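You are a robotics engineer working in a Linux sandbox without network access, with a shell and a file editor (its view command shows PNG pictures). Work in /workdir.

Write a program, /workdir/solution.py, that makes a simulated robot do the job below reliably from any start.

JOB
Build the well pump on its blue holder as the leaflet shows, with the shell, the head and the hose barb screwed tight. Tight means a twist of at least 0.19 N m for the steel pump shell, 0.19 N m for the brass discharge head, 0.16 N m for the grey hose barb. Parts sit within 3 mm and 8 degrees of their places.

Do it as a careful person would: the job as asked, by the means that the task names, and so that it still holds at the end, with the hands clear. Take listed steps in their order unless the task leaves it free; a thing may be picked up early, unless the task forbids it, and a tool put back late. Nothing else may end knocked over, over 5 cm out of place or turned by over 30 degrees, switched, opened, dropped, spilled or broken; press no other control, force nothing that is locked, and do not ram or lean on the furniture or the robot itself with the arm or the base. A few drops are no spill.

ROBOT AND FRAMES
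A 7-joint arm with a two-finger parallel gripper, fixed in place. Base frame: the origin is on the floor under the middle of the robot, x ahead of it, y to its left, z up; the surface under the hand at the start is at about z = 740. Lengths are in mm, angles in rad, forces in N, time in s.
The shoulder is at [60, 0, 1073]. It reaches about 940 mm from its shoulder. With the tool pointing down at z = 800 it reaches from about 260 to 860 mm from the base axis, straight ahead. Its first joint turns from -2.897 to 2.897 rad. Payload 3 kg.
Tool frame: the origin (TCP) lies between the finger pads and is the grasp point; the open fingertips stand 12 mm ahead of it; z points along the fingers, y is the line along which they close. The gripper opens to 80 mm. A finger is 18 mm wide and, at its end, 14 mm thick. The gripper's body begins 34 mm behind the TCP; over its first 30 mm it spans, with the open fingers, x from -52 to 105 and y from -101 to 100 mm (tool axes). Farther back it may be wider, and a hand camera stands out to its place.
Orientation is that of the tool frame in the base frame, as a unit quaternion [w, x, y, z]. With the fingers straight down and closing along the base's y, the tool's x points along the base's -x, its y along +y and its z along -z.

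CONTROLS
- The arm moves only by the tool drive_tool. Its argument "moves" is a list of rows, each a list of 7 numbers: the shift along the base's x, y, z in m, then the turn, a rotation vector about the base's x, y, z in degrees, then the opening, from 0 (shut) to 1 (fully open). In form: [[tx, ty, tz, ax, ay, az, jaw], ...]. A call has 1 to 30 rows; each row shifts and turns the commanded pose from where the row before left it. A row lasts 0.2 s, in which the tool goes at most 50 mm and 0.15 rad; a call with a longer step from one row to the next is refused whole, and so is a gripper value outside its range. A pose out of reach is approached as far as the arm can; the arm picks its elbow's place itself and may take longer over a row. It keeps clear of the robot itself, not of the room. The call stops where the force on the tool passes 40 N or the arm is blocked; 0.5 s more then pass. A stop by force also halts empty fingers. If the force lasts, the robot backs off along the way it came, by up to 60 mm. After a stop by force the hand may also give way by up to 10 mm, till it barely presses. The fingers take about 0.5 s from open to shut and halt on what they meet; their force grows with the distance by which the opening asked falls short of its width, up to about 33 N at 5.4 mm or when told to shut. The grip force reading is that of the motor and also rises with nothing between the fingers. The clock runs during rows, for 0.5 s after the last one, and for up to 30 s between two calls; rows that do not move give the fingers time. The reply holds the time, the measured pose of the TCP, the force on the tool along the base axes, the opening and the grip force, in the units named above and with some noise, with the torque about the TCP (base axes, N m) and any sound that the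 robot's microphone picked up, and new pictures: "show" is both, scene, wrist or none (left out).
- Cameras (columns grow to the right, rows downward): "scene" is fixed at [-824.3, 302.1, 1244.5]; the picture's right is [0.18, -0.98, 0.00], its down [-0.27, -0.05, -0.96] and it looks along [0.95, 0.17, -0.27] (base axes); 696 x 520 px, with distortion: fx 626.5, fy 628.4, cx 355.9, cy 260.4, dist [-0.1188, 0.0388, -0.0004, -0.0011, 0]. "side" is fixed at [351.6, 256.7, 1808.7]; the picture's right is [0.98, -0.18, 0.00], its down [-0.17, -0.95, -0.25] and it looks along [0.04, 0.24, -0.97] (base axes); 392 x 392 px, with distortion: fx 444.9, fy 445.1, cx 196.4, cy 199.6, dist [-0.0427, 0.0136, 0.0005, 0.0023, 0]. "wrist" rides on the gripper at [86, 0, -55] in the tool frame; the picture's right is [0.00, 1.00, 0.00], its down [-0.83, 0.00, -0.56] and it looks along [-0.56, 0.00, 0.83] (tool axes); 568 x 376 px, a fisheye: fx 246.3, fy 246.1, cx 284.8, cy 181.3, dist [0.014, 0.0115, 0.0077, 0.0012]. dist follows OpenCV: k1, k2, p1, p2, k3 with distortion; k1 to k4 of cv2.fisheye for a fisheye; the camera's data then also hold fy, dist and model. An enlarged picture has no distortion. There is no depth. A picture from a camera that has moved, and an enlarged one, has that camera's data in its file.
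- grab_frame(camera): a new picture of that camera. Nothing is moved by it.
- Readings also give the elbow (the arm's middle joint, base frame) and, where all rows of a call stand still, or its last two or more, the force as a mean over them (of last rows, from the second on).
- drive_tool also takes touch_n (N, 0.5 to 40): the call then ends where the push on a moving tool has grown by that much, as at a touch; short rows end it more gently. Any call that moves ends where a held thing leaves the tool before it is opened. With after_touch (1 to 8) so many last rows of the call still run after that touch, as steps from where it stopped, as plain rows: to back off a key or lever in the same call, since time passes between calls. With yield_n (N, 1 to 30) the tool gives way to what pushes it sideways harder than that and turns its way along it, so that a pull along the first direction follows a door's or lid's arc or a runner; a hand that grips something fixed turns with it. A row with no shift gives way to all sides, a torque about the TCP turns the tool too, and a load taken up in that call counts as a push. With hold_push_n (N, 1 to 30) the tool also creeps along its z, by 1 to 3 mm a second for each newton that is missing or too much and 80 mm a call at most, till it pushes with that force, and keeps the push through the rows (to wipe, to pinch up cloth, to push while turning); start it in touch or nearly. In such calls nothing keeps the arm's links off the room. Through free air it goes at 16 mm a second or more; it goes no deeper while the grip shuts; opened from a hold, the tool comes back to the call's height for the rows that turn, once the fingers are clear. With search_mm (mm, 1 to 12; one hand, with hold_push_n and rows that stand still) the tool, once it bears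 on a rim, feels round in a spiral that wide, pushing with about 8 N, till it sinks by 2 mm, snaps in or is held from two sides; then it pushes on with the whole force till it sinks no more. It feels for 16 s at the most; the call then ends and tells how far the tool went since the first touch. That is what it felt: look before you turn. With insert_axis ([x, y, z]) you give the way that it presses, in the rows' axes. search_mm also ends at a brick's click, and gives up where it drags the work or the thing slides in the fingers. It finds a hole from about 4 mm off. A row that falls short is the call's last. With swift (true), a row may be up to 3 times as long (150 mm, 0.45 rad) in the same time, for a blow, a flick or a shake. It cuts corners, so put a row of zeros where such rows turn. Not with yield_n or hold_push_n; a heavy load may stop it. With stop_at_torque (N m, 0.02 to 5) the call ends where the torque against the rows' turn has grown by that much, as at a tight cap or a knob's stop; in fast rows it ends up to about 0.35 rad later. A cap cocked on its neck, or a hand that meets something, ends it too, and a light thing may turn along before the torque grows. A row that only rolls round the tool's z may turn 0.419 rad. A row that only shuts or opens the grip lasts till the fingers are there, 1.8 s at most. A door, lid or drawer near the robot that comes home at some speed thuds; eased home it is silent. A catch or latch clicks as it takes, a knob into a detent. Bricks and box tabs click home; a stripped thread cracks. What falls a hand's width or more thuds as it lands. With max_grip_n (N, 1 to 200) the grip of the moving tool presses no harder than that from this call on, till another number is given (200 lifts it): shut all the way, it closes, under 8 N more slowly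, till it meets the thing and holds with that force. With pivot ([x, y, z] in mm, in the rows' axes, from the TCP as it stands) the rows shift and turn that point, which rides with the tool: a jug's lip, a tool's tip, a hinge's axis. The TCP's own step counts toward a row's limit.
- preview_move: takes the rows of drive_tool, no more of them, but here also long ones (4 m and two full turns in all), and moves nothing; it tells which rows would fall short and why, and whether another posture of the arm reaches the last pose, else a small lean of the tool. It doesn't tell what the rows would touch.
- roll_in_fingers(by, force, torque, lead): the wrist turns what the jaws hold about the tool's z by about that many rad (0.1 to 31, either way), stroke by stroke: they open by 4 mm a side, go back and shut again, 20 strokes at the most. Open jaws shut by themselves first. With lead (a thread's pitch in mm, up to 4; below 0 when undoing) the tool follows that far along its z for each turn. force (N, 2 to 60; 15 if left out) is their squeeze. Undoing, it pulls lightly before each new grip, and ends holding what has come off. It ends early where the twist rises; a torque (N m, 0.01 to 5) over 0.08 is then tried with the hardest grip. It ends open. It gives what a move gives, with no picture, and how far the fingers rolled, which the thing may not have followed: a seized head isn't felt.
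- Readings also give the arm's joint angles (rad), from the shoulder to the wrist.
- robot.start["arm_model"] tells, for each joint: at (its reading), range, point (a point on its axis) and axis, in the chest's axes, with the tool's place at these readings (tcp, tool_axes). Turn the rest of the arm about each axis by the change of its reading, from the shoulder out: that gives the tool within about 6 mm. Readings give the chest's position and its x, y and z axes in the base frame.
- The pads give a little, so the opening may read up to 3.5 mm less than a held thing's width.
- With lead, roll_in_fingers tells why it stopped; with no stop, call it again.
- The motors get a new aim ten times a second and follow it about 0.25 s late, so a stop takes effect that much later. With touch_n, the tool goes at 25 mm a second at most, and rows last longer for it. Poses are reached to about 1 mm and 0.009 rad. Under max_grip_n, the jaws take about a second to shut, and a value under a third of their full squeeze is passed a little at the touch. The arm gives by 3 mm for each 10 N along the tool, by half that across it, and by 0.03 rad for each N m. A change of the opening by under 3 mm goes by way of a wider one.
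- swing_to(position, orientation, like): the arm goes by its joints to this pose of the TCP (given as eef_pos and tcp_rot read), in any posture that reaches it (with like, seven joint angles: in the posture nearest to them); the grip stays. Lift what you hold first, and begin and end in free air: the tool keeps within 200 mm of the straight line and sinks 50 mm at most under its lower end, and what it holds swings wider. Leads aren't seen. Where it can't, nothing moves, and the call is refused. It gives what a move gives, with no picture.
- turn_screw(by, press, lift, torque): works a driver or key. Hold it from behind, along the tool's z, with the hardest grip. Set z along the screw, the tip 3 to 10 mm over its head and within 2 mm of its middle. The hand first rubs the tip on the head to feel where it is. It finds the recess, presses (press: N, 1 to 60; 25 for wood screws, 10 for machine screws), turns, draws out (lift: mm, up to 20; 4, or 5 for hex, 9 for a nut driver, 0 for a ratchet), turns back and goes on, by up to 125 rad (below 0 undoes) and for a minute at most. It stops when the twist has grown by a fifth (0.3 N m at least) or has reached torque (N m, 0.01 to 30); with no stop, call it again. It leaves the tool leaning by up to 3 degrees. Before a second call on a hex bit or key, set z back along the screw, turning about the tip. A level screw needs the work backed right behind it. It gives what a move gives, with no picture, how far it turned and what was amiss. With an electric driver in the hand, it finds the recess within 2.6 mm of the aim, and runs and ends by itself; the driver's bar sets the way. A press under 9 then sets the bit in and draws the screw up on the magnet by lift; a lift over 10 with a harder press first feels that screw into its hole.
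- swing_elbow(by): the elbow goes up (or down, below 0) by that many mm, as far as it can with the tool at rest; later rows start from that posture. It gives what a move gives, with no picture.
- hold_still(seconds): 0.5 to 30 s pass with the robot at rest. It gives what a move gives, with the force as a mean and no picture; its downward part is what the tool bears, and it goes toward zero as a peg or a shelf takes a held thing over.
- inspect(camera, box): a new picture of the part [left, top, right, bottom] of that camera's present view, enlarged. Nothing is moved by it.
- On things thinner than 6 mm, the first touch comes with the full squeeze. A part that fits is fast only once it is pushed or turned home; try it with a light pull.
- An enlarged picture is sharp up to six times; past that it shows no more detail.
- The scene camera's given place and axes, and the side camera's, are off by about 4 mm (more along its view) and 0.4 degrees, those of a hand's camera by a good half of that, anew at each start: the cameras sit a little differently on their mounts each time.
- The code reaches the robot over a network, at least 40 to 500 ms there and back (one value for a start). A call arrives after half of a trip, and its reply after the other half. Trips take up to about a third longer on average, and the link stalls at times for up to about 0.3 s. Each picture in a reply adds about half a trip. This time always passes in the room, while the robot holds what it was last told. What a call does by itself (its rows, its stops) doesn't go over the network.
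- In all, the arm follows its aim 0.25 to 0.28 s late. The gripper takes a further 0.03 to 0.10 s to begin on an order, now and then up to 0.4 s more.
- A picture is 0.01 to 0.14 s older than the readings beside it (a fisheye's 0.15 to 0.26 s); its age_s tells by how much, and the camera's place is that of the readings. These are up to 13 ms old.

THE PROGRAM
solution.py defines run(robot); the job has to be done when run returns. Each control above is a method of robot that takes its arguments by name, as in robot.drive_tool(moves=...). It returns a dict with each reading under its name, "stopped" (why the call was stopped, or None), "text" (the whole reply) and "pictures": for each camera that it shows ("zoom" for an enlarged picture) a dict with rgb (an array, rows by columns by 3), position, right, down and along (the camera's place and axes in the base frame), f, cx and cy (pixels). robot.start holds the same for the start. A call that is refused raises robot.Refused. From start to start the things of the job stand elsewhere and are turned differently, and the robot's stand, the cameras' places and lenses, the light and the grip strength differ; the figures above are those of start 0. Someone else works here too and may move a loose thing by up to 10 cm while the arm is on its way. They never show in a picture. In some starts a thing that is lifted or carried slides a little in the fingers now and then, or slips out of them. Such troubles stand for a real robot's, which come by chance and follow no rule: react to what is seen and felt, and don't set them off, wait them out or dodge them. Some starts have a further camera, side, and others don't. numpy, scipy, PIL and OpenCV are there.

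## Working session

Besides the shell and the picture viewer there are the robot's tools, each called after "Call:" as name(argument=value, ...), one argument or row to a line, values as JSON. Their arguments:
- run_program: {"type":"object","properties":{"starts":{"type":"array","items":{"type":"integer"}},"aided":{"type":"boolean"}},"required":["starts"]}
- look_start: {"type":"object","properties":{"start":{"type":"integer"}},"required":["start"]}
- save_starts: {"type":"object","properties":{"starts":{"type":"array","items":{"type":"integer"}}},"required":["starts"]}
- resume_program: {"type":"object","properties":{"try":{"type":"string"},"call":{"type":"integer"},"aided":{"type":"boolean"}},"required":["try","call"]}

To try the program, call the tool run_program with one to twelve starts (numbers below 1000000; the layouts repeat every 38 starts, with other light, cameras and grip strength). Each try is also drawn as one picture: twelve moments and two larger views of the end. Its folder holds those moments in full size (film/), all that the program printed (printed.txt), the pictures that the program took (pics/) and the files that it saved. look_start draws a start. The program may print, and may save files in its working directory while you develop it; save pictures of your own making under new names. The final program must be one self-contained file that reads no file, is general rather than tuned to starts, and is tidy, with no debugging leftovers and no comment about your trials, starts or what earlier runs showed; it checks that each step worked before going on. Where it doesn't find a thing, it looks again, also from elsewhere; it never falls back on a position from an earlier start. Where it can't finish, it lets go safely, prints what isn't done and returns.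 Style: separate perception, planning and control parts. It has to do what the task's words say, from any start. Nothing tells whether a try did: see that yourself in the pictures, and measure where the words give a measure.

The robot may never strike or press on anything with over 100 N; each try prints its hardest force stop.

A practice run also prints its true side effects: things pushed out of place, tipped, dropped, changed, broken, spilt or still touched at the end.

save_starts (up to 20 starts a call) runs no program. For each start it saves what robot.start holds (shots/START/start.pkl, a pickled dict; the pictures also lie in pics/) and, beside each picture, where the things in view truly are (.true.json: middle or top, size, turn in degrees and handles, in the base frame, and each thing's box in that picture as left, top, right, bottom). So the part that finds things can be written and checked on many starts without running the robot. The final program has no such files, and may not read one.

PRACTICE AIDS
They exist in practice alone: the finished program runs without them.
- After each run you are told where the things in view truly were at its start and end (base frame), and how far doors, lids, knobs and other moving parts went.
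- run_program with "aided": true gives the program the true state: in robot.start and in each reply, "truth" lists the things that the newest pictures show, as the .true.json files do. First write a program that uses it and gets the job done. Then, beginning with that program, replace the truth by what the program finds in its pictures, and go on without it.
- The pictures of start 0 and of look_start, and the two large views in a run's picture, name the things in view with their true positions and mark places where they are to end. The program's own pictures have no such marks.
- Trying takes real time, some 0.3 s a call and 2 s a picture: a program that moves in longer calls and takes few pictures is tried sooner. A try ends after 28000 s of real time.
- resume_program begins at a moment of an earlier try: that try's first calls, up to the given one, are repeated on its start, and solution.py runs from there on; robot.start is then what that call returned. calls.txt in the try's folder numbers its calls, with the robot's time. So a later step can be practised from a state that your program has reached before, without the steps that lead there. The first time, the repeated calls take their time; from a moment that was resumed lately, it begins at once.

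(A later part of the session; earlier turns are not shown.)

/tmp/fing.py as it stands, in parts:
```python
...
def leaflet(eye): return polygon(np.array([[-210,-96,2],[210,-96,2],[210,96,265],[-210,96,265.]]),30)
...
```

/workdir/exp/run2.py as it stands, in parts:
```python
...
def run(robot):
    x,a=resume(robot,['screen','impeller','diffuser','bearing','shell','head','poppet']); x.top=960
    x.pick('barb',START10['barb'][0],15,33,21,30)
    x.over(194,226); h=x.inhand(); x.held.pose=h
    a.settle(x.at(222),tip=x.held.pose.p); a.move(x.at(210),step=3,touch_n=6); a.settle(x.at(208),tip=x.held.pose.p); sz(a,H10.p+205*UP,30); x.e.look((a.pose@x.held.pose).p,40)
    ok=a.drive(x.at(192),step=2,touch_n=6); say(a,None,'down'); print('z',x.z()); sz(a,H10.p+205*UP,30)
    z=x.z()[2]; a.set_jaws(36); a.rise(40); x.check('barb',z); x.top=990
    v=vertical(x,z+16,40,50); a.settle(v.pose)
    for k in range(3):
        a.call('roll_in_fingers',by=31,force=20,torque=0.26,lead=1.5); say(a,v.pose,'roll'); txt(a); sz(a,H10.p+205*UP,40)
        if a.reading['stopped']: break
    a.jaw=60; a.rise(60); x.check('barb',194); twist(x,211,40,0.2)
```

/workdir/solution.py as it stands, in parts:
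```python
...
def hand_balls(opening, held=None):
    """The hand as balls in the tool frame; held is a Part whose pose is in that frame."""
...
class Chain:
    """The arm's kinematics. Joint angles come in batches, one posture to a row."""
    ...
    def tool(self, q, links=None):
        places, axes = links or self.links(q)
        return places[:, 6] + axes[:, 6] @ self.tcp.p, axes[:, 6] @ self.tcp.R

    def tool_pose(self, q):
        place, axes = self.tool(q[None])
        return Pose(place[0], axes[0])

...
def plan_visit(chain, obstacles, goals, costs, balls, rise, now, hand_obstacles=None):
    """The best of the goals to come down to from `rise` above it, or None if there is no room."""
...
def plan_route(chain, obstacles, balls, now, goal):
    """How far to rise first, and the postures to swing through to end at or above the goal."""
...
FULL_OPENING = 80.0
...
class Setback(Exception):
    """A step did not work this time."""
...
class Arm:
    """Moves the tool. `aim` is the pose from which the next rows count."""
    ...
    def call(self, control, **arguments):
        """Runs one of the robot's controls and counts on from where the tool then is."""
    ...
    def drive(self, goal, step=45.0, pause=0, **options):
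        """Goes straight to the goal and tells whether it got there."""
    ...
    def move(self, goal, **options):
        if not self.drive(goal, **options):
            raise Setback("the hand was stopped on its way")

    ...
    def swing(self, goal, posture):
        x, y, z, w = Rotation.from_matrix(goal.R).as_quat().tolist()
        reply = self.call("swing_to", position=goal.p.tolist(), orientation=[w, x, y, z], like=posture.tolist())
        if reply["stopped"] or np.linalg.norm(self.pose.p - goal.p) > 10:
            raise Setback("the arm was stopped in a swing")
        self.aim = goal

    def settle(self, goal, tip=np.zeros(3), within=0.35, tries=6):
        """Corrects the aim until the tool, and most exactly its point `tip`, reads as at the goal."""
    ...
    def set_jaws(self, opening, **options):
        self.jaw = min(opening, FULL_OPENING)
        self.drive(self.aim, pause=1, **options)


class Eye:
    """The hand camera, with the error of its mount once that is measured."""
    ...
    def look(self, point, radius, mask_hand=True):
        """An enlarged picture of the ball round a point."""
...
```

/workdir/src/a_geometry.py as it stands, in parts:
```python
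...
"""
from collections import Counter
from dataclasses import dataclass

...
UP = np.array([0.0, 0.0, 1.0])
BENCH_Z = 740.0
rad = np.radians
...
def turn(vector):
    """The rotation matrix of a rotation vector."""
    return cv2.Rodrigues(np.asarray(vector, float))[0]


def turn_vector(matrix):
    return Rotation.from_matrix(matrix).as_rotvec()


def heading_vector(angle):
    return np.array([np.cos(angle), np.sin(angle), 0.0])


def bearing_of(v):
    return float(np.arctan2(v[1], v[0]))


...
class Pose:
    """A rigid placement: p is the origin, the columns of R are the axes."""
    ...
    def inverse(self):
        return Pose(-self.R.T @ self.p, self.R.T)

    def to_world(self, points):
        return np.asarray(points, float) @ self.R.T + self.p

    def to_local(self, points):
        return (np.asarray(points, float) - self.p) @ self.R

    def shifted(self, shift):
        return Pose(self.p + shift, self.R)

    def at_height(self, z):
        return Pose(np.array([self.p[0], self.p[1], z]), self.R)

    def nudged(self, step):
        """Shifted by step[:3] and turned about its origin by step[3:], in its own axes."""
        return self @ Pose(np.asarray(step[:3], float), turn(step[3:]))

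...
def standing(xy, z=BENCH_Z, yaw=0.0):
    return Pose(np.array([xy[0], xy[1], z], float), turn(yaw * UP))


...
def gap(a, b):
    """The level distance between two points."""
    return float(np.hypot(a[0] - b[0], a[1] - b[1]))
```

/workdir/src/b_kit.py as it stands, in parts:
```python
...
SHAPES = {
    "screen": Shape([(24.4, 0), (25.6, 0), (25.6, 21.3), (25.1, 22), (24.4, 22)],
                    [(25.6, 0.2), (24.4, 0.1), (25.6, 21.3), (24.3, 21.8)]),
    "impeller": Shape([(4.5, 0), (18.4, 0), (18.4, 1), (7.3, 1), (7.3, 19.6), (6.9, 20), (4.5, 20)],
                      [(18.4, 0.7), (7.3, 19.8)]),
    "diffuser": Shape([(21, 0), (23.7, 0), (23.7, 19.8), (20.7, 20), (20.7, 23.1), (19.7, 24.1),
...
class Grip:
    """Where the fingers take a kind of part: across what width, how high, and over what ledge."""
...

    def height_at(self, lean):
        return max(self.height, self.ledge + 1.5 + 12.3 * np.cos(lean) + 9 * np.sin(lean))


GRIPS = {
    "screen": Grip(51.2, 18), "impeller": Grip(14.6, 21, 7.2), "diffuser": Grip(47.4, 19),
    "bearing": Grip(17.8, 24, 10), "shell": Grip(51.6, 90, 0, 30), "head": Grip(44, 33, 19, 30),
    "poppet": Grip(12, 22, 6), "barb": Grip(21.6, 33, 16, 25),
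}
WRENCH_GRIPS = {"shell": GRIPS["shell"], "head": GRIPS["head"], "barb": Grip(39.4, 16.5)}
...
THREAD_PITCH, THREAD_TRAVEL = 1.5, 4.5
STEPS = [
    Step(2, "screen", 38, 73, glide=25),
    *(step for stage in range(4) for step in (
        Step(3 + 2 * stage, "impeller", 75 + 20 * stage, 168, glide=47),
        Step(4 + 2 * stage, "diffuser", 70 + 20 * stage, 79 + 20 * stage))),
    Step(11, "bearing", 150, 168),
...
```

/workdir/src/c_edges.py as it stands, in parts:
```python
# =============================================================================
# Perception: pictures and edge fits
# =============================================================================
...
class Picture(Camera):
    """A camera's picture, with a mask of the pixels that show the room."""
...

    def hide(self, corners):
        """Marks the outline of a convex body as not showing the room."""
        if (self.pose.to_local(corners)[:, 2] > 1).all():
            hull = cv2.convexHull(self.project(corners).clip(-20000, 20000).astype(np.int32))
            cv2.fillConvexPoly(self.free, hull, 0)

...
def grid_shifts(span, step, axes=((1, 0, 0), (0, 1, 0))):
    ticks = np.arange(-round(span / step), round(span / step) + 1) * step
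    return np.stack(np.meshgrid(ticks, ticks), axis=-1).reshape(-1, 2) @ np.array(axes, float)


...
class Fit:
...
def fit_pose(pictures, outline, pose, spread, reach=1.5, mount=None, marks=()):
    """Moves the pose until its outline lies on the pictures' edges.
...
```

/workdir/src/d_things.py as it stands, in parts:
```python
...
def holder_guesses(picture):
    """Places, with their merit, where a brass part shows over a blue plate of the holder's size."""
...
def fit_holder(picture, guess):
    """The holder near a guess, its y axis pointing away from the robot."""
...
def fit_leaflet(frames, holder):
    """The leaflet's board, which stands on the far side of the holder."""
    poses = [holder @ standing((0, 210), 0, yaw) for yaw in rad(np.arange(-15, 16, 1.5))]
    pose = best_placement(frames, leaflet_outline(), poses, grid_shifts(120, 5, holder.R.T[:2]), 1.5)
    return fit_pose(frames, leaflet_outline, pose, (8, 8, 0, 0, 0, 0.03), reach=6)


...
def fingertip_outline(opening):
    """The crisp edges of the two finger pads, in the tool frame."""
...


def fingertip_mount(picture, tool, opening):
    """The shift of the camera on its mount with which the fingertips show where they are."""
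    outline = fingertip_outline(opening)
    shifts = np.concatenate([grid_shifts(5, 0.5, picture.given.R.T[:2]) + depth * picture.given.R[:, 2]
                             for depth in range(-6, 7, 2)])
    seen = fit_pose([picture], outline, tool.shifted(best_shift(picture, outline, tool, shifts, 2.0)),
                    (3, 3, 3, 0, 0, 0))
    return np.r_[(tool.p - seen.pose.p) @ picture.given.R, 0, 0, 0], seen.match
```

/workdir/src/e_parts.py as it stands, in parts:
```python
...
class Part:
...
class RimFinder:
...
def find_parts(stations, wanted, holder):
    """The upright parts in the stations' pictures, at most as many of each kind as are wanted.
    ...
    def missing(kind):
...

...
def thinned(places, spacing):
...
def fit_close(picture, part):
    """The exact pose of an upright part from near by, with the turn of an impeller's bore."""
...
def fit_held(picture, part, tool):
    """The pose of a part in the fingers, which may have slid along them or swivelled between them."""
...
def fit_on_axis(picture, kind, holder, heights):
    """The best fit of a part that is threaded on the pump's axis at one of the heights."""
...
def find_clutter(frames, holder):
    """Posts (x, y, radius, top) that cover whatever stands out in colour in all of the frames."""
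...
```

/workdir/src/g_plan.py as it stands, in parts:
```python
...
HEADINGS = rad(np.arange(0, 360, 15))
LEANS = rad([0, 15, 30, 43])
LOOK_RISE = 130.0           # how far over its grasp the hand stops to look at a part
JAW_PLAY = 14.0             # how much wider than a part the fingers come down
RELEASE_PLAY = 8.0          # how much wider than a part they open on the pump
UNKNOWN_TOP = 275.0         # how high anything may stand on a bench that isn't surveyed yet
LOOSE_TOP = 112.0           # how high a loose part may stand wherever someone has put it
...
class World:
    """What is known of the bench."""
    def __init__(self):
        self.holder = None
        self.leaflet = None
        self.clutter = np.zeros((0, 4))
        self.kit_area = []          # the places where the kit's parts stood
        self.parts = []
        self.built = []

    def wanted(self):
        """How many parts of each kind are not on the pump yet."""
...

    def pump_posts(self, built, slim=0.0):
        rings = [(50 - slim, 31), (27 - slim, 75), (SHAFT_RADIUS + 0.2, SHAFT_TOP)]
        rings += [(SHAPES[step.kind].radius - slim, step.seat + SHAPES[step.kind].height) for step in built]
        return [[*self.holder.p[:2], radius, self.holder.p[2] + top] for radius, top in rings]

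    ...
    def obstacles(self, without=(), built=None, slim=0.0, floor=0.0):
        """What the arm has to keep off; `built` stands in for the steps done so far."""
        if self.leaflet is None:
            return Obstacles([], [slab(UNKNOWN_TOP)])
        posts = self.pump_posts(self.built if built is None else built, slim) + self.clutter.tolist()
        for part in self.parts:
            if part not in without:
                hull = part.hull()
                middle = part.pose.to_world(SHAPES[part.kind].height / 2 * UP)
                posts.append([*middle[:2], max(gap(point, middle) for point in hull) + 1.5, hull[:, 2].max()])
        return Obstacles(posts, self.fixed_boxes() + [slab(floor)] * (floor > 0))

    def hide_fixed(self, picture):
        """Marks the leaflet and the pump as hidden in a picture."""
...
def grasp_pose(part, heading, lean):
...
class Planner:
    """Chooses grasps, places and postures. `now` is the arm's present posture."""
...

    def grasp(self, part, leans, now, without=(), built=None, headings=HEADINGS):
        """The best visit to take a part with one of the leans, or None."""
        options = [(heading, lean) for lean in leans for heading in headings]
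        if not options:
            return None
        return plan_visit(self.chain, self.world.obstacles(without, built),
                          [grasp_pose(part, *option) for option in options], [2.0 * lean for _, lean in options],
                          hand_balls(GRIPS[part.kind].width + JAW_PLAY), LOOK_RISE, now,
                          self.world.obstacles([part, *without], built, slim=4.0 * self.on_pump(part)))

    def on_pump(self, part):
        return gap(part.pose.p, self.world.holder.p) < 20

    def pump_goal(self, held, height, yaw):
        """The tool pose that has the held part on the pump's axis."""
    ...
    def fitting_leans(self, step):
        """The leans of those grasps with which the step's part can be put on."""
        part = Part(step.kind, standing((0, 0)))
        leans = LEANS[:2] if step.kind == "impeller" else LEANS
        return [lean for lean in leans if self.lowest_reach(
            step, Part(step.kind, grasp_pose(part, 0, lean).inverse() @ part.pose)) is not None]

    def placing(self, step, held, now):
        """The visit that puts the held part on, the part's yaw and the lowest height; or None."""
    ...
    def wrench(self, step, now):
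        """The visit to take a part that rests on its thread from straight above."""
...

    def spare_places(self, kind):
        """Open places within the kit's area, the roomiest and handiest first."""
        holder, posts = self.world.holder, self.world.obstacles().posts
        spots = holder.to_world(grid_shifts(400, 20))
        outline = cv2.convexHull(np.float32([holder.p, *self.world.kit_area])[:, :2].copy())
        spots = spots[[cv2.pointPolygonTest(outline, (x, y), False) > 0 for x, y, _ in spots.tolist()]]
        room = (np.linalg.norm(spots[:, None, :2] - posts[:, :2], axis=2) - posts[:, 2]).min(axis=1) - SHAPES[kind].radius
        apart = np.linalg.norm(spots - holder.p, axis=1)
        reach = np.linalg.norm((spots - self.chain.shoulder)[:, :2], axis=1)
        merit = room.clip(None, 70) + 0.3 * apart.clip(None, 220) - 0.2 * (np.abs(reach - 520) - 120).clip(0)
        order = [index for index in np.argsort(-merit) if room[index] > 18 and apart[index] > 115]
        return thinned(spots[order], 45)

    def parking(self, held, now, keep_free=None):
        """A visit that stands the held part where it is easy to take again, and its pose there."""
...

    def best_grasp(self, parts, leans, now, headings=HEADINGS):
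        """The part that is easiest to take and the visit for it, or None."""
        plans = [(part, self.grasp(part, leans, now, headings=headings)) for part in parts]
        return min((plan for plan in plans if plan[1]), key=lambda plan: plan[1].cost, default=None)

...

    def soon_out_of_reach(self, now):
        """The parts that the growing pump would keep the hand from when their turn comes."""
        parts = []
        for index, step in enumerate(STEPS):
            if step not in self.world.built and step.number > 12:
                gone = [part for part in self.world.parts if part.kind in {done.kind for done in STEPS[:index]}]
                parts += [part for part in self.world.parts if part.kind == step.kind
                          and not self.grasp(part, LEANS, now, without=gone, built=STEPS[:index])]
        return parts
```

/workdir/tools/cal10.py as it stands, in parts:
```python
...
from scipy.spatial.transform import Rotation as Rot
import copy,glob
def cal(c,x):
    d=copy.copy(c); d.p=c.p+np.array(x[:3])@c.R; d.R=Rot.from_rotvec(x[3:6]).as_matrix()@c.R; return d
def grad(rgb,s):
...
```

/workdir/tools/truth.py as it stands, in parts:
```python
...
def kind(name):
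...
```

View /tmp/a.png

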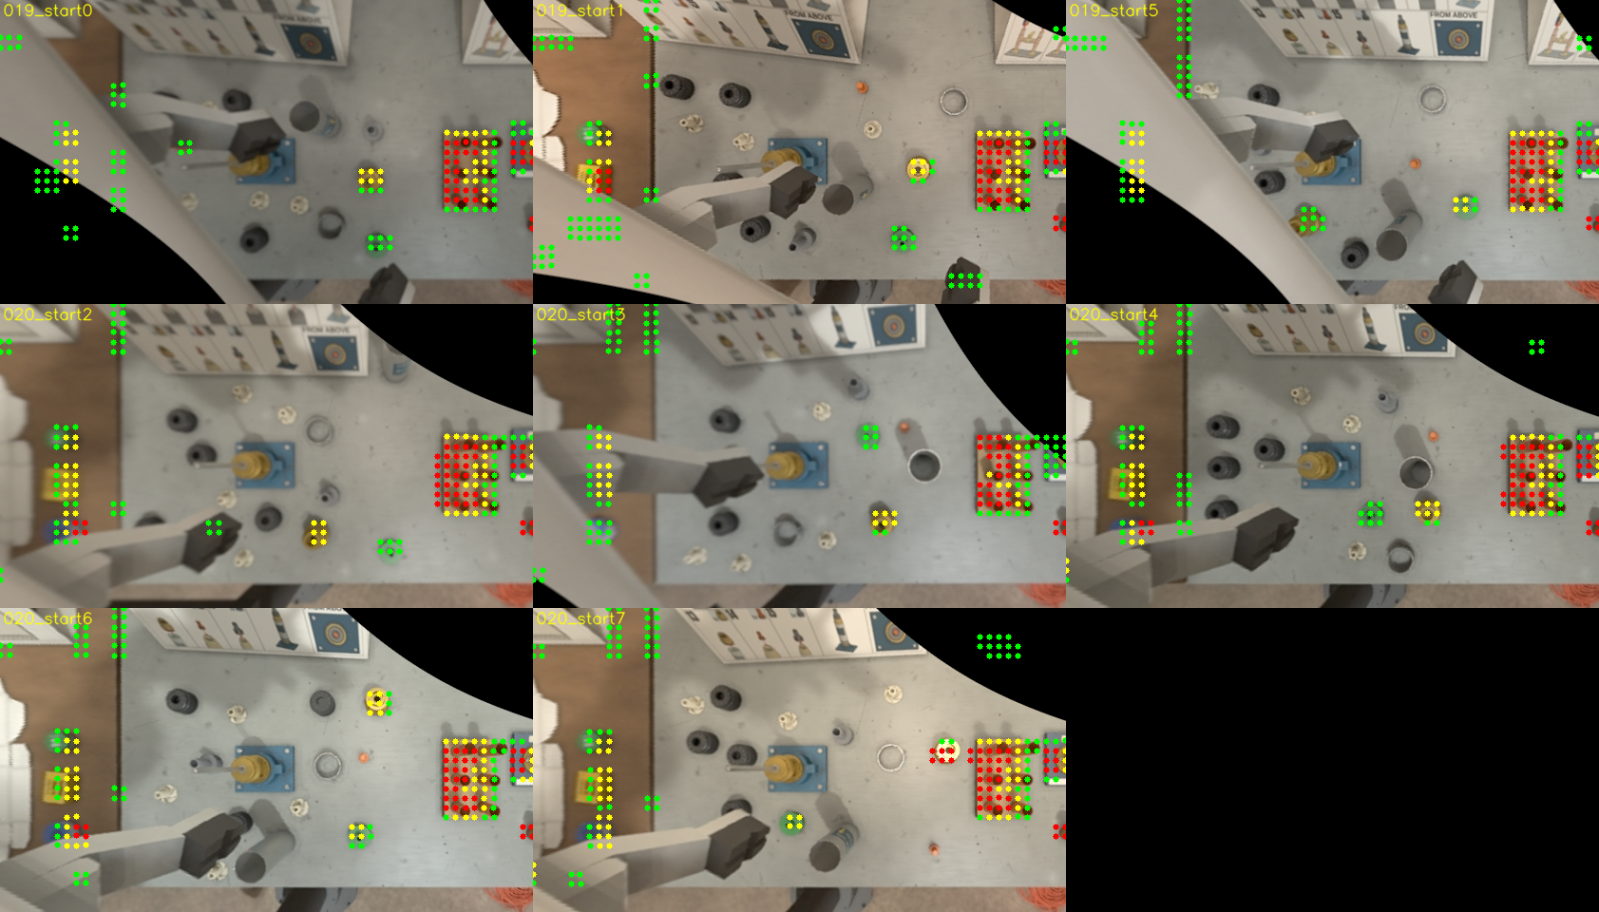

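```bash
cd /workdir; python3 - <<'EOF'
def sub(f,pairs):
    s=open(f).read()
    for a,b in pairs:
        assert a in s,(f,a)
        s=s.replace(a,b)
    open(f,'w').write(s)
s=open('src/g_plan.py').read()
a=s.index("    def grasp(self, part"); b=s.index("    def on_pump(")
s=s[:a]+'''    def grasp(self, part, leans, now, without=(), built=None):
        """The best visit to take a part with one of the leans, or None."""
        headings = FINE_HEADINGS if leans is FINE_LEANS else HEADINGS
        options = [(heading, lean) for lean in leans for heading in headings]
        return plan_visit(self.chain, self.world.obstacles(without, built),
                          [grasp_pose(part, *option) for option in options], [2.0 * lean for _, lean in options],
                          hand_balls(GRIPS[part.kind].width + JAW_PLAY), LOOK_RISE, now,
                          self.world.obstacles([part, *without], built, slim=4.0 * self.on_pump(part)))

'''+s[b:]
a=s.index("    def best_grasp("); b=s.index("    def soon_out_of_reach(")
s=s[:a]+'''    def best_grasp(self, parts, leans, now):
        """The part that is easiest to take and the visit for it, or None."""
        plans = [(part, self.grasp(part, leans, now)) for part in parts]
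        return min((plan for plan in plans if plan[1]), key=lambda plan: plan[1].cost, default=None)

    def blocker(self, part, leans, now):
        """A neighbour that keeps the hand from the part and the visit to take it away, or None."""
        near = sorted((other for other in self.world.parts if other is not part and gap(other.pose.p, part.pose.p) < 300),
                      key=lambda other: gap(other.pose.p, part.pose.p))
        if not self.grasp(part, leans, now, without=near):
            return None
        for other in near[::-1]:
            fewer = [kept for kept in near if kept is not other]
            if self.grasp(part, leans, now, without=fewer):
                near = fewer
        return self.best_grasp(near, leans, now)

    def first_move(self, parts, now):
        """What to stand elsewhere, one of the parts or what blocks one, with the visit to take it."""
        for leans in (LEANS, FINE_LEANS):
            plan = self.best_grasp(parts, leans, now) or next(
                filter(None, (self.blocker(part, leans, now) for part in parts)), None)
            if plan:
                return plan
        return None

'''+s[b:]
s=s.replace("LEANS = rad([0, 15, 30, 43])\n","LEANS = rad([0, 15, 30, 43])\nFINE_HEADINGS = rad(np.arange(0, 360, 6))\nFINE_LEANS = rad([0, 7, 15, 22, 30, 37, 43, 50])\n")
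open('src/g_plan.py','w').write(s)
sub('src/b_kit.py',[('Grip(12, 22, 6)','Grip(12, 22, 8)')])
EOF
cat > src/i_job.py <<'EOF'


# =============================================================================
# The job
# =============================================================================

# Places in the holder's frame: those that the camera is aimed at from above, and its enlarged views.
STATIONS = [(40, -30), (-180, 0), (240, 0)]
MORE_STATIONS = [(-120, 110), (160, 110), (300, -140), (-200, -150)]
TILES = [(x, y) for x in (-220, 40, 300) for y in (-130, 130)]
CLOSE_RISE = 45.0           # how far over its grasp the hand takes a close look at a part
ATTEMPTS = 8


class Scout:
    """Takes the hand about the bench and keeps the world up to date with what its camera sees."""

    def __init__(self, robot):
        self.arm, self.chain, self.world = Arm(robot), Chain(robot.start), World()
        self.eye, self.plan = Eye(self.arm), Planner(self.chain, self.world)
        self.held = None            # the part in the fingers, with its pose in the tool frame
        self.surveyed = False       # whether the bench was surveyed since the last grasp

    def travel(self, visit):
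        """Takes the tool to the pose above a visit, over everything on the bench."""
        obstacles, balls = self.world.obstacles(floor=LOOSE_TOP), hand_balls(self.arm.opening, self.held)
        for _ in range(3):
            route = plan_route(self.chain, obstacles, balls, self.arm.joints, visit.posture_above)
            if route is None:
                break
            rise, stops = route
            if rise == 0 or self.arm.drive(self.arm.aim.shifted(rise * UP)):
                for posture in stops:
                    self.arm.swing(self.chain.tool_pose(posture), posture)
                return self.arm.move(visit.above)
        raise Setback("the arm finds no free way")

    def view(self, point, heading, leans=(20, 30, 40), distance=430, off_axis=rad(8)):
        """Aims the camera at a point and tells whether there was a way to."""
        visit = self.plan.view(point, heading, leans, distance, off_axis, self.arm.opening, self.arm.joints)
        if visit:
            self.travel(visit)
        return visit is not None

    def holder_candidates(self):
        """Places where the holder may be: from the first pictures, then from a look all round."""
        pictures = [Picture(data) for data in self.arm.robot.start["pictures"].values()]
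        guesses = sorted(sum(map(holder_guesses, pictures), []), key=lambda guess: -guess[0])
        yield from thinned([spot for _, spot in guesses], 80)[:3]
        for bearing in bearing_of(self.arm.pose.p - self.chain.shoulder) + rad([0, -45, 45, -90, 90, -135, 135]):
            if self.view(standing(self.chain.shoulder + 600 * heading_vector(bearing)).p, bearing):
                yield from [spot for _, spot in holder_guesses(self.eye.frame())]

    def find_holder(self):
        for spot in self.holder_candidates():
            if self.view(spot, bearing_of(spot - self.chain.shoulder)):
                fit = fit_holder(self.eye.look(spot + 50 * UP, 150), spot)
                if fit.match > 0.45:
                    return fit.pose.at_height(BENCH_Z)
        raise Setback("the blue holder was not found")

    def calibrate(self):
        """Measures the holder's place and the camera's mount together, from views all round the holder."""
        holder, pictures = self.world.holder, []
        middle = holder.p + 70 * UP
        self.arm.set_jaws(50)
        for heading, lean in ((340, 0), (30, 30), (150, 30), (200, 0)):
            if self.view(middle, holder.yaw + rad(heading), (lean, 15), 300, rad(5)):
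                pictures.append(self.eye.look(middle, 105))
        tips = self.eye.look(self.arm.pose.p, 45, mask_hand=False)
        marks = [(tips, fingertip_outline(self.arm.opening), self.arm.pose)]
        fit = Fit(holder, 0.0, 0, fingertip_mount(tips, self.arm.pose, self.arm.opening))
        for spread, reach in ((8, 8), (3, 3), (3, 1)):
            fit = fit_pose(pictures, holder_outline, fit.pose, (spread, spread, 2, 0, 0, 0.05), reach, fit.mount, marks)
        if len(pictures) < 3 or fit.match < 0.5:
            raise Setback("the holder could not be measured")
        self.world.holder, self.eye.mount = fit.pose, fit.mount

    def photograph(self, stations):
        """From each station, the whole view and then enlarged views of the bench."""
        holder, views = self.world.holder, []
        self.arm.set_jaws(FULL_OPENING)
        for x, y in stations:
            if self.view(holder.to_world([x, y, 0]), holder.yaw + np.pi / 2):
                views.append([self.eye.frame()] + [self.eye.look(holder.to_world([*tile, 0]), 165)
                                                   for tile in TILES if abs(tile[0] - x) < 300])
        if not views:
            raise Setback("the camera cannot be brought over the bench")
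        return views

    def parts_in(self, stations):
        for picture in sum(stations, []):
            self.world.hide_fixed(picture)
        return find_parts(stations, self.world.wanted(), self.world.holder)

    def survey(self, views=None):
        """Finds the loose parts and whatever else is on the bench; looks from elsewhere if one is missing."""
        world, views = self.world, views or self.photograph(STATIONS)
        for further in (MORE_STATIONS[:2], MORE_STATIONS[2:], []):
            world.parts = self.parts_in([[picture.copy() for picture in view[1:]] for view in views])
            if len(world.parts) == sum(world.wanted().values()) or not further:
                break
            views = views + self.photograph(further)
        frames = [view[0] for view in views[:len(STATIONS)]]
        for frame in frames:
            world.hide_fixed(frame)
        world.set_clutter(find_clutter(frames, world.holder))
        self.surveyed = True

    def explore(self):
        """Finds the holder, the leaflet and the parts, and measures the camera's mount."""
        world = self.world
        world.leaflet, self.eye.mount = None, np.zeros(6)
        world.holder = self.find_holder()
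        views = self.photograph(STATIONS)
        frames = [view[0] for view in views] + [Picture(self.arm.robot.start["pictures"]["scene"])]
        world.leaflet = fit_leaflet(frames, world.holder).pose
        self.calibrate()
        for picture in sum(views, []):
            picture.pose = picture.given.nudged(self.eye.mount)
        world.leaflet = fit_leaflet(frames, world.holder).pose
        self.survey(views)
        world.kit_area = [part.pose.p for part in world.parts]

    def bench_unchanged(self, part):
        """Whether the part still stands where it was seen, with no newcomer beside it."""
        def same(a, b):
            return a.kind == b.kind and gap(a.pose.p, b.pose.p) < 8

        seen = self.parts_in([[self.eye.look(part.pose.p, 170)]])
        return (any(same(other, part) for other in seen)
                and all(other.score < CLEAR_SIGHTING or any(same(other, known) for known in self.world.parts)
                        for other in seen))

    def look_at(self, part):
        shape = SHAPES[part.kind]
        return self.eye.look(part.pose.to_world(shape.height / 2 * UP), np.hypot(shape.radius, shape.height / 2) + 8)

    def height_on_pump(self, step, lowest, highest):
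        """How high the step's part sits on the pump, if it shows there between two heights."""
        holder, middle = self.world.holder, (lowest + highest + SHAPES[step.kind].height) / 2
        point = holder.p + middle * UP
        for side in (None, -50, 50):
            if side is None or self.view(point, holder.yaw + rad(90 + side), (30, 20, 40), 260, rad(5)):
                picture = self.eye.look(point, np.hypot(middle - lowest, 26) + 12)
                fit = fit_on_axis(picture, step.kind, holder, np.arange(lowest, highest + 0.1, 0.5))
                if fit.match > 0.4 and fit.count > 30:
                    return fit.pose.p[2] - holder.p[2]
        return None


class Builder(Scout):
    """Handles the parts and builds the pump."""

    def take(self, part, visit):
        """Grips a part and lifts it."""
        arm, grip = self.arm, GRIPS[part.kind]
        arm.set_jaws(grip.width + JAW_PLAY)
        self.travel(visit)
        surveyed, self.surveyed = self.surveyed, False
        if not surveyed and not self.bench_unchanged(part):
            raise Setback(f"the bench round the {part.kind} does not look as before")
        arm.move(visit.pose.shifted(CLOSE_RISE * UP), step=15, touch_n=8)
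        fit = fit_close(self.look_at(part), part)
        if fit.match < 0.35:
            raise Setback(f"the {part.kind} does not show where it was")
        goal = visit.pose.shifted(fit.pose.p - part.pose.p)
        arm.move(goal.shifted(CLOSE_RISE * UP))
        arm.move(goal, step=8, touch_n=8)
        arm.settle(goal, within=0.5, tries=3)
        arm.set_jaws(0, max_grip_n=grip.force)
        if not grip.holds(arm.opening):
            raise Setback(f"the fingers closed to {arm.opening} mm on the {part.kind}")
        pose = arm.pose.inverse() @ fit.pose
        self.held = Part(part.kind, pose.shifted([0, -pose.to_world(grip.height * UP)[1], 0]))
        self.world.parts.remove(part)
        arm.rise(LOOK_RISE)

    def carry(self, make_plan):
        """Takes the held part to the visit of a plan, which is made anew if the part has slid."""
        for _ in range(3):
            plan, before = make_plan(), self.held
            if plan is None:
                raise Setback(f"there is no way to put the {before.kind} down as it is held")
            self.travel(plan[0])
            part = Part(before.kind, self.arm.pose @ before.pose)
            fit = fit_held(self.look_at(part), part, self.arm.pose)
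            if not GRIPS[part.kind].holds(self.arm.opening):
                raise Setback(f"the {part.kind} has left the fingers")
            self.held = Part(part.kind, self.arm.pose.inverse() @ fit.pose)
            if np.linalg.norm(fit.pose.p - part.pose.p) < 3 and fit.pose.tilt < rad(4):
                return plan
        raise Setback(f"the {self.held.kind} does not keep still in the fingers")

    def held_height(self):
        """The height of the held part's foot over the holder's."""
        return (self.arm.pose @ self.held.pose).p[2] - self.world.holder.p[2]

    def let_go(self, play, rise):
        self.arm.set_jaws(self.arm.opening + play)
        self.held = None
        self.arm.rise(rise)

    def put_down(self, keep_free=None):
        """Stands the held part on an open place of the bench."""
        _, pose = self.carry(lambda: self.plan.parking(self.held, self.arm.joints, keep_free))
        goal = pose @ self.held.pose.inverse()
        self.arm.move(goal.shifted(6 * UP), step=15, touch_n=8)
        self.arm.drive(goal.shifted(-3 * UP), step=1.5, touch_n=4)
        self.world.parts.append(Part(self.held.kind, pose))
        self.let_go(JAW_PLAY, LOOK_RISE)

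    def make_way(self, parts):
        """Moves one of the parts to an open place, or else what keeps the hand from one."""
        plan = self.plan.first_move(parts, self.arm.joints)
        if plan:
            self.take(*plan)
            self.put_down(None if plan[0] in parts else parts[0])
        return plan is not None

    def bring_within_reach(self):
        """Moves the parts that the growing pump would shut in."""
        for _ in range(4):
            parts = self.plan.soon_out_of_reach(self.arm.joints)
            if not parts or not self.make_way(parts):
                return

    def fetch(self, step):
        """Ends with the step's part in the fingers, held so that it can be put on."""
        for _ in range(6):
            parts = [part for part in self.world.parts if part.kind == step.kind]
            if not parts:
                raise Setback(f"no {step.kind} was found on the bench")
            plan = self.plan.best_grasp(parts, self.plan.fitting_leans(step), self.arm.joints)
            if plan:
                return self.take(*plan)
            if not self.make_way(parts):
                break
        raise Setback(f"the hand cannot get at the {step.kind}")

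    def put_on(self, step):
        """Lowers the held part onto the pump and lets go; tells at what height."""
        arm = self.arm
        _, yaw, lowest = self.carry(lambda: self.plan.placing(step, self.held, arm.joints))
        for offset, spin in FEELERS:
            def at(height):
                spun = yaw + spin * (step.kind == "impeller")
                return self.plan.pump_goal(self.held, height, spun).shifted(offset)

            arm.settle(at(max(self.held_height(), step.gate)), tip=self.held.pose.p, within=0.7, tries=3)
            if arm.drive(at(step.gate), step=6, touch_n=6):
                arm.settle(at(step.gate), tip=self.held.pose.p)
                arm.drive(at(lowest - 3 * (lowest < step.rest + 1)), step=2.5, touch_n=8)
            height = self.held_height()
            if not GRIPS[step.kind].holds(arm.opening):
                raise Setback(f"the {step.kind} has left the fingers")
            if height < lowest + 2:
                self.world.built.append(step)
                self.let_go(RELEASE_PLAY, step.hover - height)
                return height
            arm.rise(max(step.gate - height, 4))
        raise Setback(f"the {step.kind} does not go onto the pump")

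    def twist_held(self, limit):
        """Grips hard and turns by small steps; tells the twist that the part bore, up to the limit."""
        arm = self.arm
        arm.drive(arm.aim, pause=2)
        idle, twist = arm.reading["torque"][2], 0.0
        arm.set_jaws(0, max_grip_n=200)
        for _ in range(20):
            arm.move(Pose(arm.aim.p, turn(-0.01 * UP) @ arm.aim.R), pause=2)
            twist = arm.reading["torque"][2] - idle
            if twist >= limit:
                break
        return twist

    def screw_tight(self, step):
        """Screws down the part that rests on its thread, until it bears more than the twist asked for."""
        arm, grip = self.arm, WRENCH_GRIPS[step.kind]
        visit = self.plan.wrench(step, arm.joints)
        if visit is None:
            raise Setback(f"the hand cannot get over the {step.kind}")
        arm.set_jaws(grip.width + JAW_PLAY)
        self.travel(visit)
        arm.move(visit.pose, step=8, touch_n=8)
        arm.settle(visit.pose)
        twist = 0.0
        for _ in range(5):
            reply = arm.call("roll_in_fingers", by=31, force=20, torque=1.6 * step.twist, lead=THREAD_PITCH)
            arm.jaw = arm.opening
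            if reply["stopped"]:
                twist = self.twist_held(1.2 * step.twist)
                arm.set_jaws(grip.width + JAW_PLAY)
                if twist >= 1.2 * step.twist:
                    break
        arm.move(arm.aim.at_height(visit.above.p[2]))
        if twist < 1.2 * step.twist:
            raise Setback(f"the {step.kind} does not get tight")

    def recover(self):
        """Frees the hand, lifts it clear and looks at the bench afresh."""
        arm = self.arm
        if self.held and not GRIPS[self.held.kind].holds(arm.opening):
            self.held = None
        if not self.held:
            arm.set_jaws(max(arm.jaw, arm.opening + RELEASE_PLAY * (arm.jaw == 0)))
        arm.drive(arm.aim.at_height(max(arm.aim.p[2], self.plan.clear_height(arm.pose, self.held))), step=20)
        if self.held:
            self.put_down()
        self.survey()

    def carry_out(self, step):
        if step not in self.world.built:
            if step is STEPS[0] or step.kind == "shell":
                self.bring_within_reach()
            self.fetch(step)
            released = self.put_on(step)
            height = self.height_on_pump(step, step.rest - 5, released + 5)
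            if height is None or height > step.rest + 4:
                print(f"{step}: the part shows at {height}")
        if step.twist:
            self.screw_tight(step)

    def persist(self, action, recover):
        """Tries an action until it works, and tells whether it did."""
        for attempt in range(ATTEMPTS):
            try:
                if attempt:
                    recover()
                action()
                return True
            except Setback as setback:
                print(f"Setback: {setback}.")
        return False

    def withdraw(self):
        """Leaves the hand empty and well clear of the work."""
        for _ in range(3):
            try:
                if self.held:
                    self.recover()
                self.arm.drive(self.arm.aim.shifted(60 * UP))
                return
            except Setback as setback:
                print(f"Setback: {setback}.")


FEELERS = [(np.zeros(3), 0.0)] + [(reach * heading_vector(rad(way)), rad(spin)) for reach, way, spin in (
    (0, 0, 12), (0, 0, -12), (1, 0, 0), (1, 120, 0), (1, 240, 0), (0, 0, 28), (1.8, 60, 0), (1.8, 180, 0), (1.8, 300, 0))]


def run(robot):
    builder, left = Builder(robot), list(STEPS)
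    if builder.persist(builder.explore, lambda: None):
        while left and builder.persist(lambda: builder.carry_out(left[0]), builder.recover):
            left.pop(0)
    builder.withdraw()
    print("Not done: " + ", ".join(map(str, left)) if left else "The pump is built and screwed tight.")
EOF
python3 - <<'EOF'
def sub(f,pairs):
    s=open(f).read()
    for a,b in pairs:
        assert a in s,(f,a)
        s=s.replace(a,b)
    open(f,'w').write(s)
sub('/workdir/src/a_geometry.py',[("from collections import Counter\n","import copy\nfrom collections import Counter\n")])
sub('/workdir/src/b_kit.py',[("""    def height_at(self, lean):""","""    def holds(self, opening):
        return -6 < opening - self.width < 6

    def height_at(self, lean):"""),('"head": Grip(44,','"head": Grip(45,')])
sub('/workdir/src/c_edges.py',[("""    def hide(self, corners):""","""    def copy(self):
        \"\"\"The same picture with a mask of its own.\"\"\"
        twin = copy.copy(self)
        twin.free = self.free.copy()
        return twin

    def hide(self, corners):""")])
sub('/workdir/src/d_things.py',[("0, 0, 0], seen.match","0, 0, 0]"),("grid_shifts(120, 5, holder.R.T[:2])","grid_shifts(140, 5, holder.R.T[:2])")])
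sub('/workdir/src/g_plan.py',[("""    def pump_posts(""","""    def set_clutter(self, posts):
        \"\"\"Keeps the posts that stand for neither a known part nor the holder.\"\"\"
        known = [(self.holder.p, 110), *((part.pose.p, SHAPES[part.kind].radius + 25) for part in self.parts)]
        self.clutter = [post for post in posts if all(gap(post, place) > reach for place, reach in known)]

    def pump_posts("""),
("self.clutter = np.zeros((0, 4))","self.clutter = []"),
("+ self.clutter.tolist()","+ list(self.clutter)"),
("""    def spare_places(""","""    def clear_height(self, tool, held):
        \"\"\"How high the tool has to rise to be clear of what is under it, with what it holds.\"\"\"
        near_pump = gap(tool.p, self.world.holder.p) < 150
        top = max(post[3] for post in self.world.pump_posts(self.world.built)) if near_pump else BENCH_Z + LOOSE_TOP
        return top + 25 + (GRIPS[held.kind].height if held else 0)

    def spare_places("""),
])
EOF
cat > exp/debug.py <<'EOF'


# ---------------- practice logging (not part of the final program) ----------------
import pickle, time, functools
np.set_printoptions(precision=2, suppress=True, linewidth=220)
_LOG = open('log.txt', 'w'); _B = [None]; _N = [0]; _LOOKS = {}
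def L(*a):
    t = _B[0].arm.reading.get('t') if _B[0] else 0
    _LOG.write(f"[{_N[0]} t{t} c{time.process_time():.0f}] " + ' '.join(str(x) for x in a) + '\n'); _LOG.flush()
class _Robot:
    def __init__(s, r): s._r = r; s.start = r.start; s.Refused = r.Refused
    def __getattr__(s, name):
        f = getattr(s._r, name)
        def g(**k):
            _N[0] += 1; rep = f(**k)
            if name in ('inspect', 'grab_frame'):
                _LOOKS[_N[0]] = {k: _B[0].arm.reading[k] for k in ('eef_pos', 'tcp_rot', 'opening')}
            elif rep.get('stopped') or name == 'roll_in_fingers':
                L('   ', name, 'STOP', rep.get('stopped'), rep['eef_pos'], 'F', rep['ft_force'], 'T', rep['torque'], 'op', rep['opening'], {k: v for k, v in rep.items() if k in ('fingers rolled', 'strokes', 'sound', 'heard')})
            if name not in ('inspect', 'grab_frame') and ('sound' in rep['text'] or 'heard' in rep['text']):
                L('    sound', [l for l in rep['text'].split('\n') if 'sound' in l or 'heard' in l])
            return rep
        return g
def _wrap(owner, name, show=None, pre=None):
    f = owner[name] if isinstance(owner, dict) else getattr(owner, name)
    @functools.wraps(f)
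    def g(*a, **k):
        if pre: pre(*a, **k)
        try: r = f(*a, **k)
        except Setback as e:
            if not getattr(e, 'logged', 0): e.logged = 1; L('SETBACK', name, e)
            raise
        if show: show(r, *a, **k)
        return r
    if isinstance(owner, dict): owner[name] = g
    else: setattr(owner, name, g)
_G = globals()
def _loc(p): return _B[0].world.holder.to_local(p).round(1)
def _lean(p): return round(np.degrees(np.arccos(-p.R[2, 2])))
def _save(b, step):
    pickle.dump(dict(n=_N[0], holder=(b.world.holder.p, b.world.holder.R), leaflet=(b.world.leaflet.p, b.world.leaflet.R), clutter=b.world.clutter, kit=b.world.kit_area,
        parts=[(p.kind, p.pose.p, p.pose.R) for p in b.world.parts], built=len(b.world.built), mount=b.eye.mount, jaw=b.arm.jaw,
        start={k: v for k, v in b.arm.robot.start.items()} if step.number == 2 else None), open(f'state{step.number}.pkl', 'wb'))
    pickle.dump(_LOOKS, open('looks.pkl', 'wb'))
_seen = set()
def _pre_step(b, step):
    L('==', step)
    if step.number not in _seen: _seen.add(step.number); _save(b, step)
_wrap(Builder, 'carry_out', pre=_pre_step)
_wrap(Scout, 'calibrate', lambda r, b: L('holder', b.world.holder.p, round(b.world.holder.yaw, 3), 'mount', b.eye.mount * [1, 1, 1, 1e3, 1e3, 1e3]))
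_wrap(Scout, 'survey', lambda r, b, *a: L('survey', len(b.world.parts), ' '.join(f"{p.kind[:3]}{p.pose.p[:2].round().astype(int)}{p.score:.2f}" for p in b.world.parts)))
_wrap(Scout, 'parts_in', lambda r, b, st: len(st) == 1 and L('  wide', ' '.join(f"{p.kind[:3]}{p.pose.p[:2].round().astype(int)}{p.score:.2f}" for p in r)))
_wrap(Builder, 'take', lambda r, b, p, v: L('  taken op', b.arm.opening, 'held', b.held.pose.p), lambda b, p, v: L(' take', p.kind, p.pose.p[:2].round(), _loc(p.pose.p)[:2].round(), 'lean', _lean(v.pose), 'head', round(np.degrees(v.pose.yaw)), 'cost', round(v.cost, 1)))
_wrap(Builder, 'put_down', lambda r, b, *a: L('  parked', b.world.parts[-1].pose.p))
_wrap(Builder, 'put_on', lambda r, b, s: L('  released', round(r, 1), 'rest', s.rest))
_wrap(Builder, 'twist_held', lambda r, b, s: L('  twist', round(r, 3), 'z', _loc(b.arm.pose.p)))
_wrap(Builder, 'recover'); _wrap(Scout, 'explore')
_wrap(_G, 'fit_holder', lambda r, *a: L('fit_holder', r.pose.p, round(r.match, 2)))
_wrap(_G, 'fit_leaflet', lambda r, *a: L('leaflet', _loc(r.pose.p), round(r.match, 2)))
_wrap(_G, 'fit_close', lambda r, pic, p: L('  close', round(r.match, 2), (r.pose.p - p.pose.p)[:2]))
_wrap(_G, 'fit_held', lambda r, pic, p, t: L('  inhand', round(r.match, 2), r.count, t.R.T @ (r.pose.p - p.pose.p), np.degrees(t.R.T @ turn_vector(r.pose.R @ p.pose.R.T))))
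_wrap(_G, 'fit_on_axis', lambda r, *a: L('  axis', round(r.match, 2), r.count, _loc(r.pose.p), round(np.degrees(r.pose.tilt), 1)))
_init = Scout.__init__
def _init2(s, robot): _init(s, robot); _B[0] = s
Scout.__init__ = _init2
_run = run
def run(robot):
    try: _run(_Robot(robot))
    finally: L('END'); pickle.dump(_LOOKS, open('looks.pkl', 'wb'))
EOF
cat > mk.sh <<'EOF'
#!/bin/bash
cd /workdir; cat src/*.py "$@" > solution.py; python3 -m py_compile solution.py && python3 -m pyflakes solution.py 2>/dev/null; wc -l solution.py
EOF
chmod +x mk.sh; ./mk.sh exp/debug.py
```

```text
1819 solution.py
```

Call:
run_program(
  starts=[0],
)

```text
start 0: the program ran to its end; ended at 844 s after 454 calls; force stops 0; side effects: none; picture: runs/021_start0/film.png
truly, at the start (base frame, mm): intake screen middle [505.0, 456.0, 751.0], turned -171.0 degrees; cream impeller middle [351.0, 505.0, 750.0], turned -106.0 degrees; black diffuser middle [119.0, 549.0, 752.0], turned 6.0 degrees; cream impeller middle [434.0, 495.0, 750.0], turned 140.0 degrees; black diffuser middle [346.0, 426.0, 752.0], turned -150.0 degrees; cream impeller middle [243.0, 694.0, 750.0], turned -176.0 degrees; black diffuser middle [161.0, 707.0, 752.0], turned 1.0 degrees; cream impeller middle [200.0, 501.0, 750.0], turned -19.0 degrees; black diffuser middle [310.0, 710.0, 752.0], turned 100.0 degrees; green top bearing middle [598.0, 412.0, 750.0], turned 138.0 degrees; orange check poppet middle [195.0, 617.0, 752.0], turned -87.0 degrees; steel pump shell middle [496.0, 663.0, 794.0], turned 44.0 degrees; brass discharge head middle [585.0, 550.0, 762.0], turned -167.0 degrees; grey hose barb middle [591.0, 649.0, 762.0], turned 22.0 degrees; blue tape reel middle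 [-50.0, 453.0, 748.0], turned 0.0 degrees
truly, at the end (base frame, mm): intake screen middle [365.0, 588.0, 789.0], turned -144.0 degrees; cream impeller middle [365.0, 588.0, 885.0], turned -117.0 degrees; black diffuser middle [365.0, 588.0, 842.0], turned -38.0 degrees; cream impeller middle [365.0, 588.0, 865.0], turned -177.0 degrees; black diffuser middle [365.0, 588.0, 822.0], turned -165.0 degrees; cream impeller middle [365.0, 588.0, 825.0], turned -180.0 degrees; black diffuser middle [365.0, 588.0, 862.0], turned -28.0 degrees; cream impeller middle [365.0, 588.0, 845.0], turned -2.0 degrees; black diffuser middle [365.0, 588.0, 882.0], turned 84.0 degrees; green top bearing middle [365.0, 588.0, 900.0], turned 168.0 degrees; orange check poppet middle [365.0, 588.0, 947.0], turned -108.0 degrees; steel pump shell middle [365.0, 588.0, 855.0], turned 44.0 degrees; brass discharge head middle [365.0, 588.0, 923.0], turned -156.0 degrees; grey hose barb middle [365.0, 588.0, 957.0], turned 47.0 degrees; well pump leaflet middle [332.0, 896.0, 873.0], turned -4.0 degrees
step 2 (screen): the part shows at 42.65308107130784
The pump is built and screwed tight.
```

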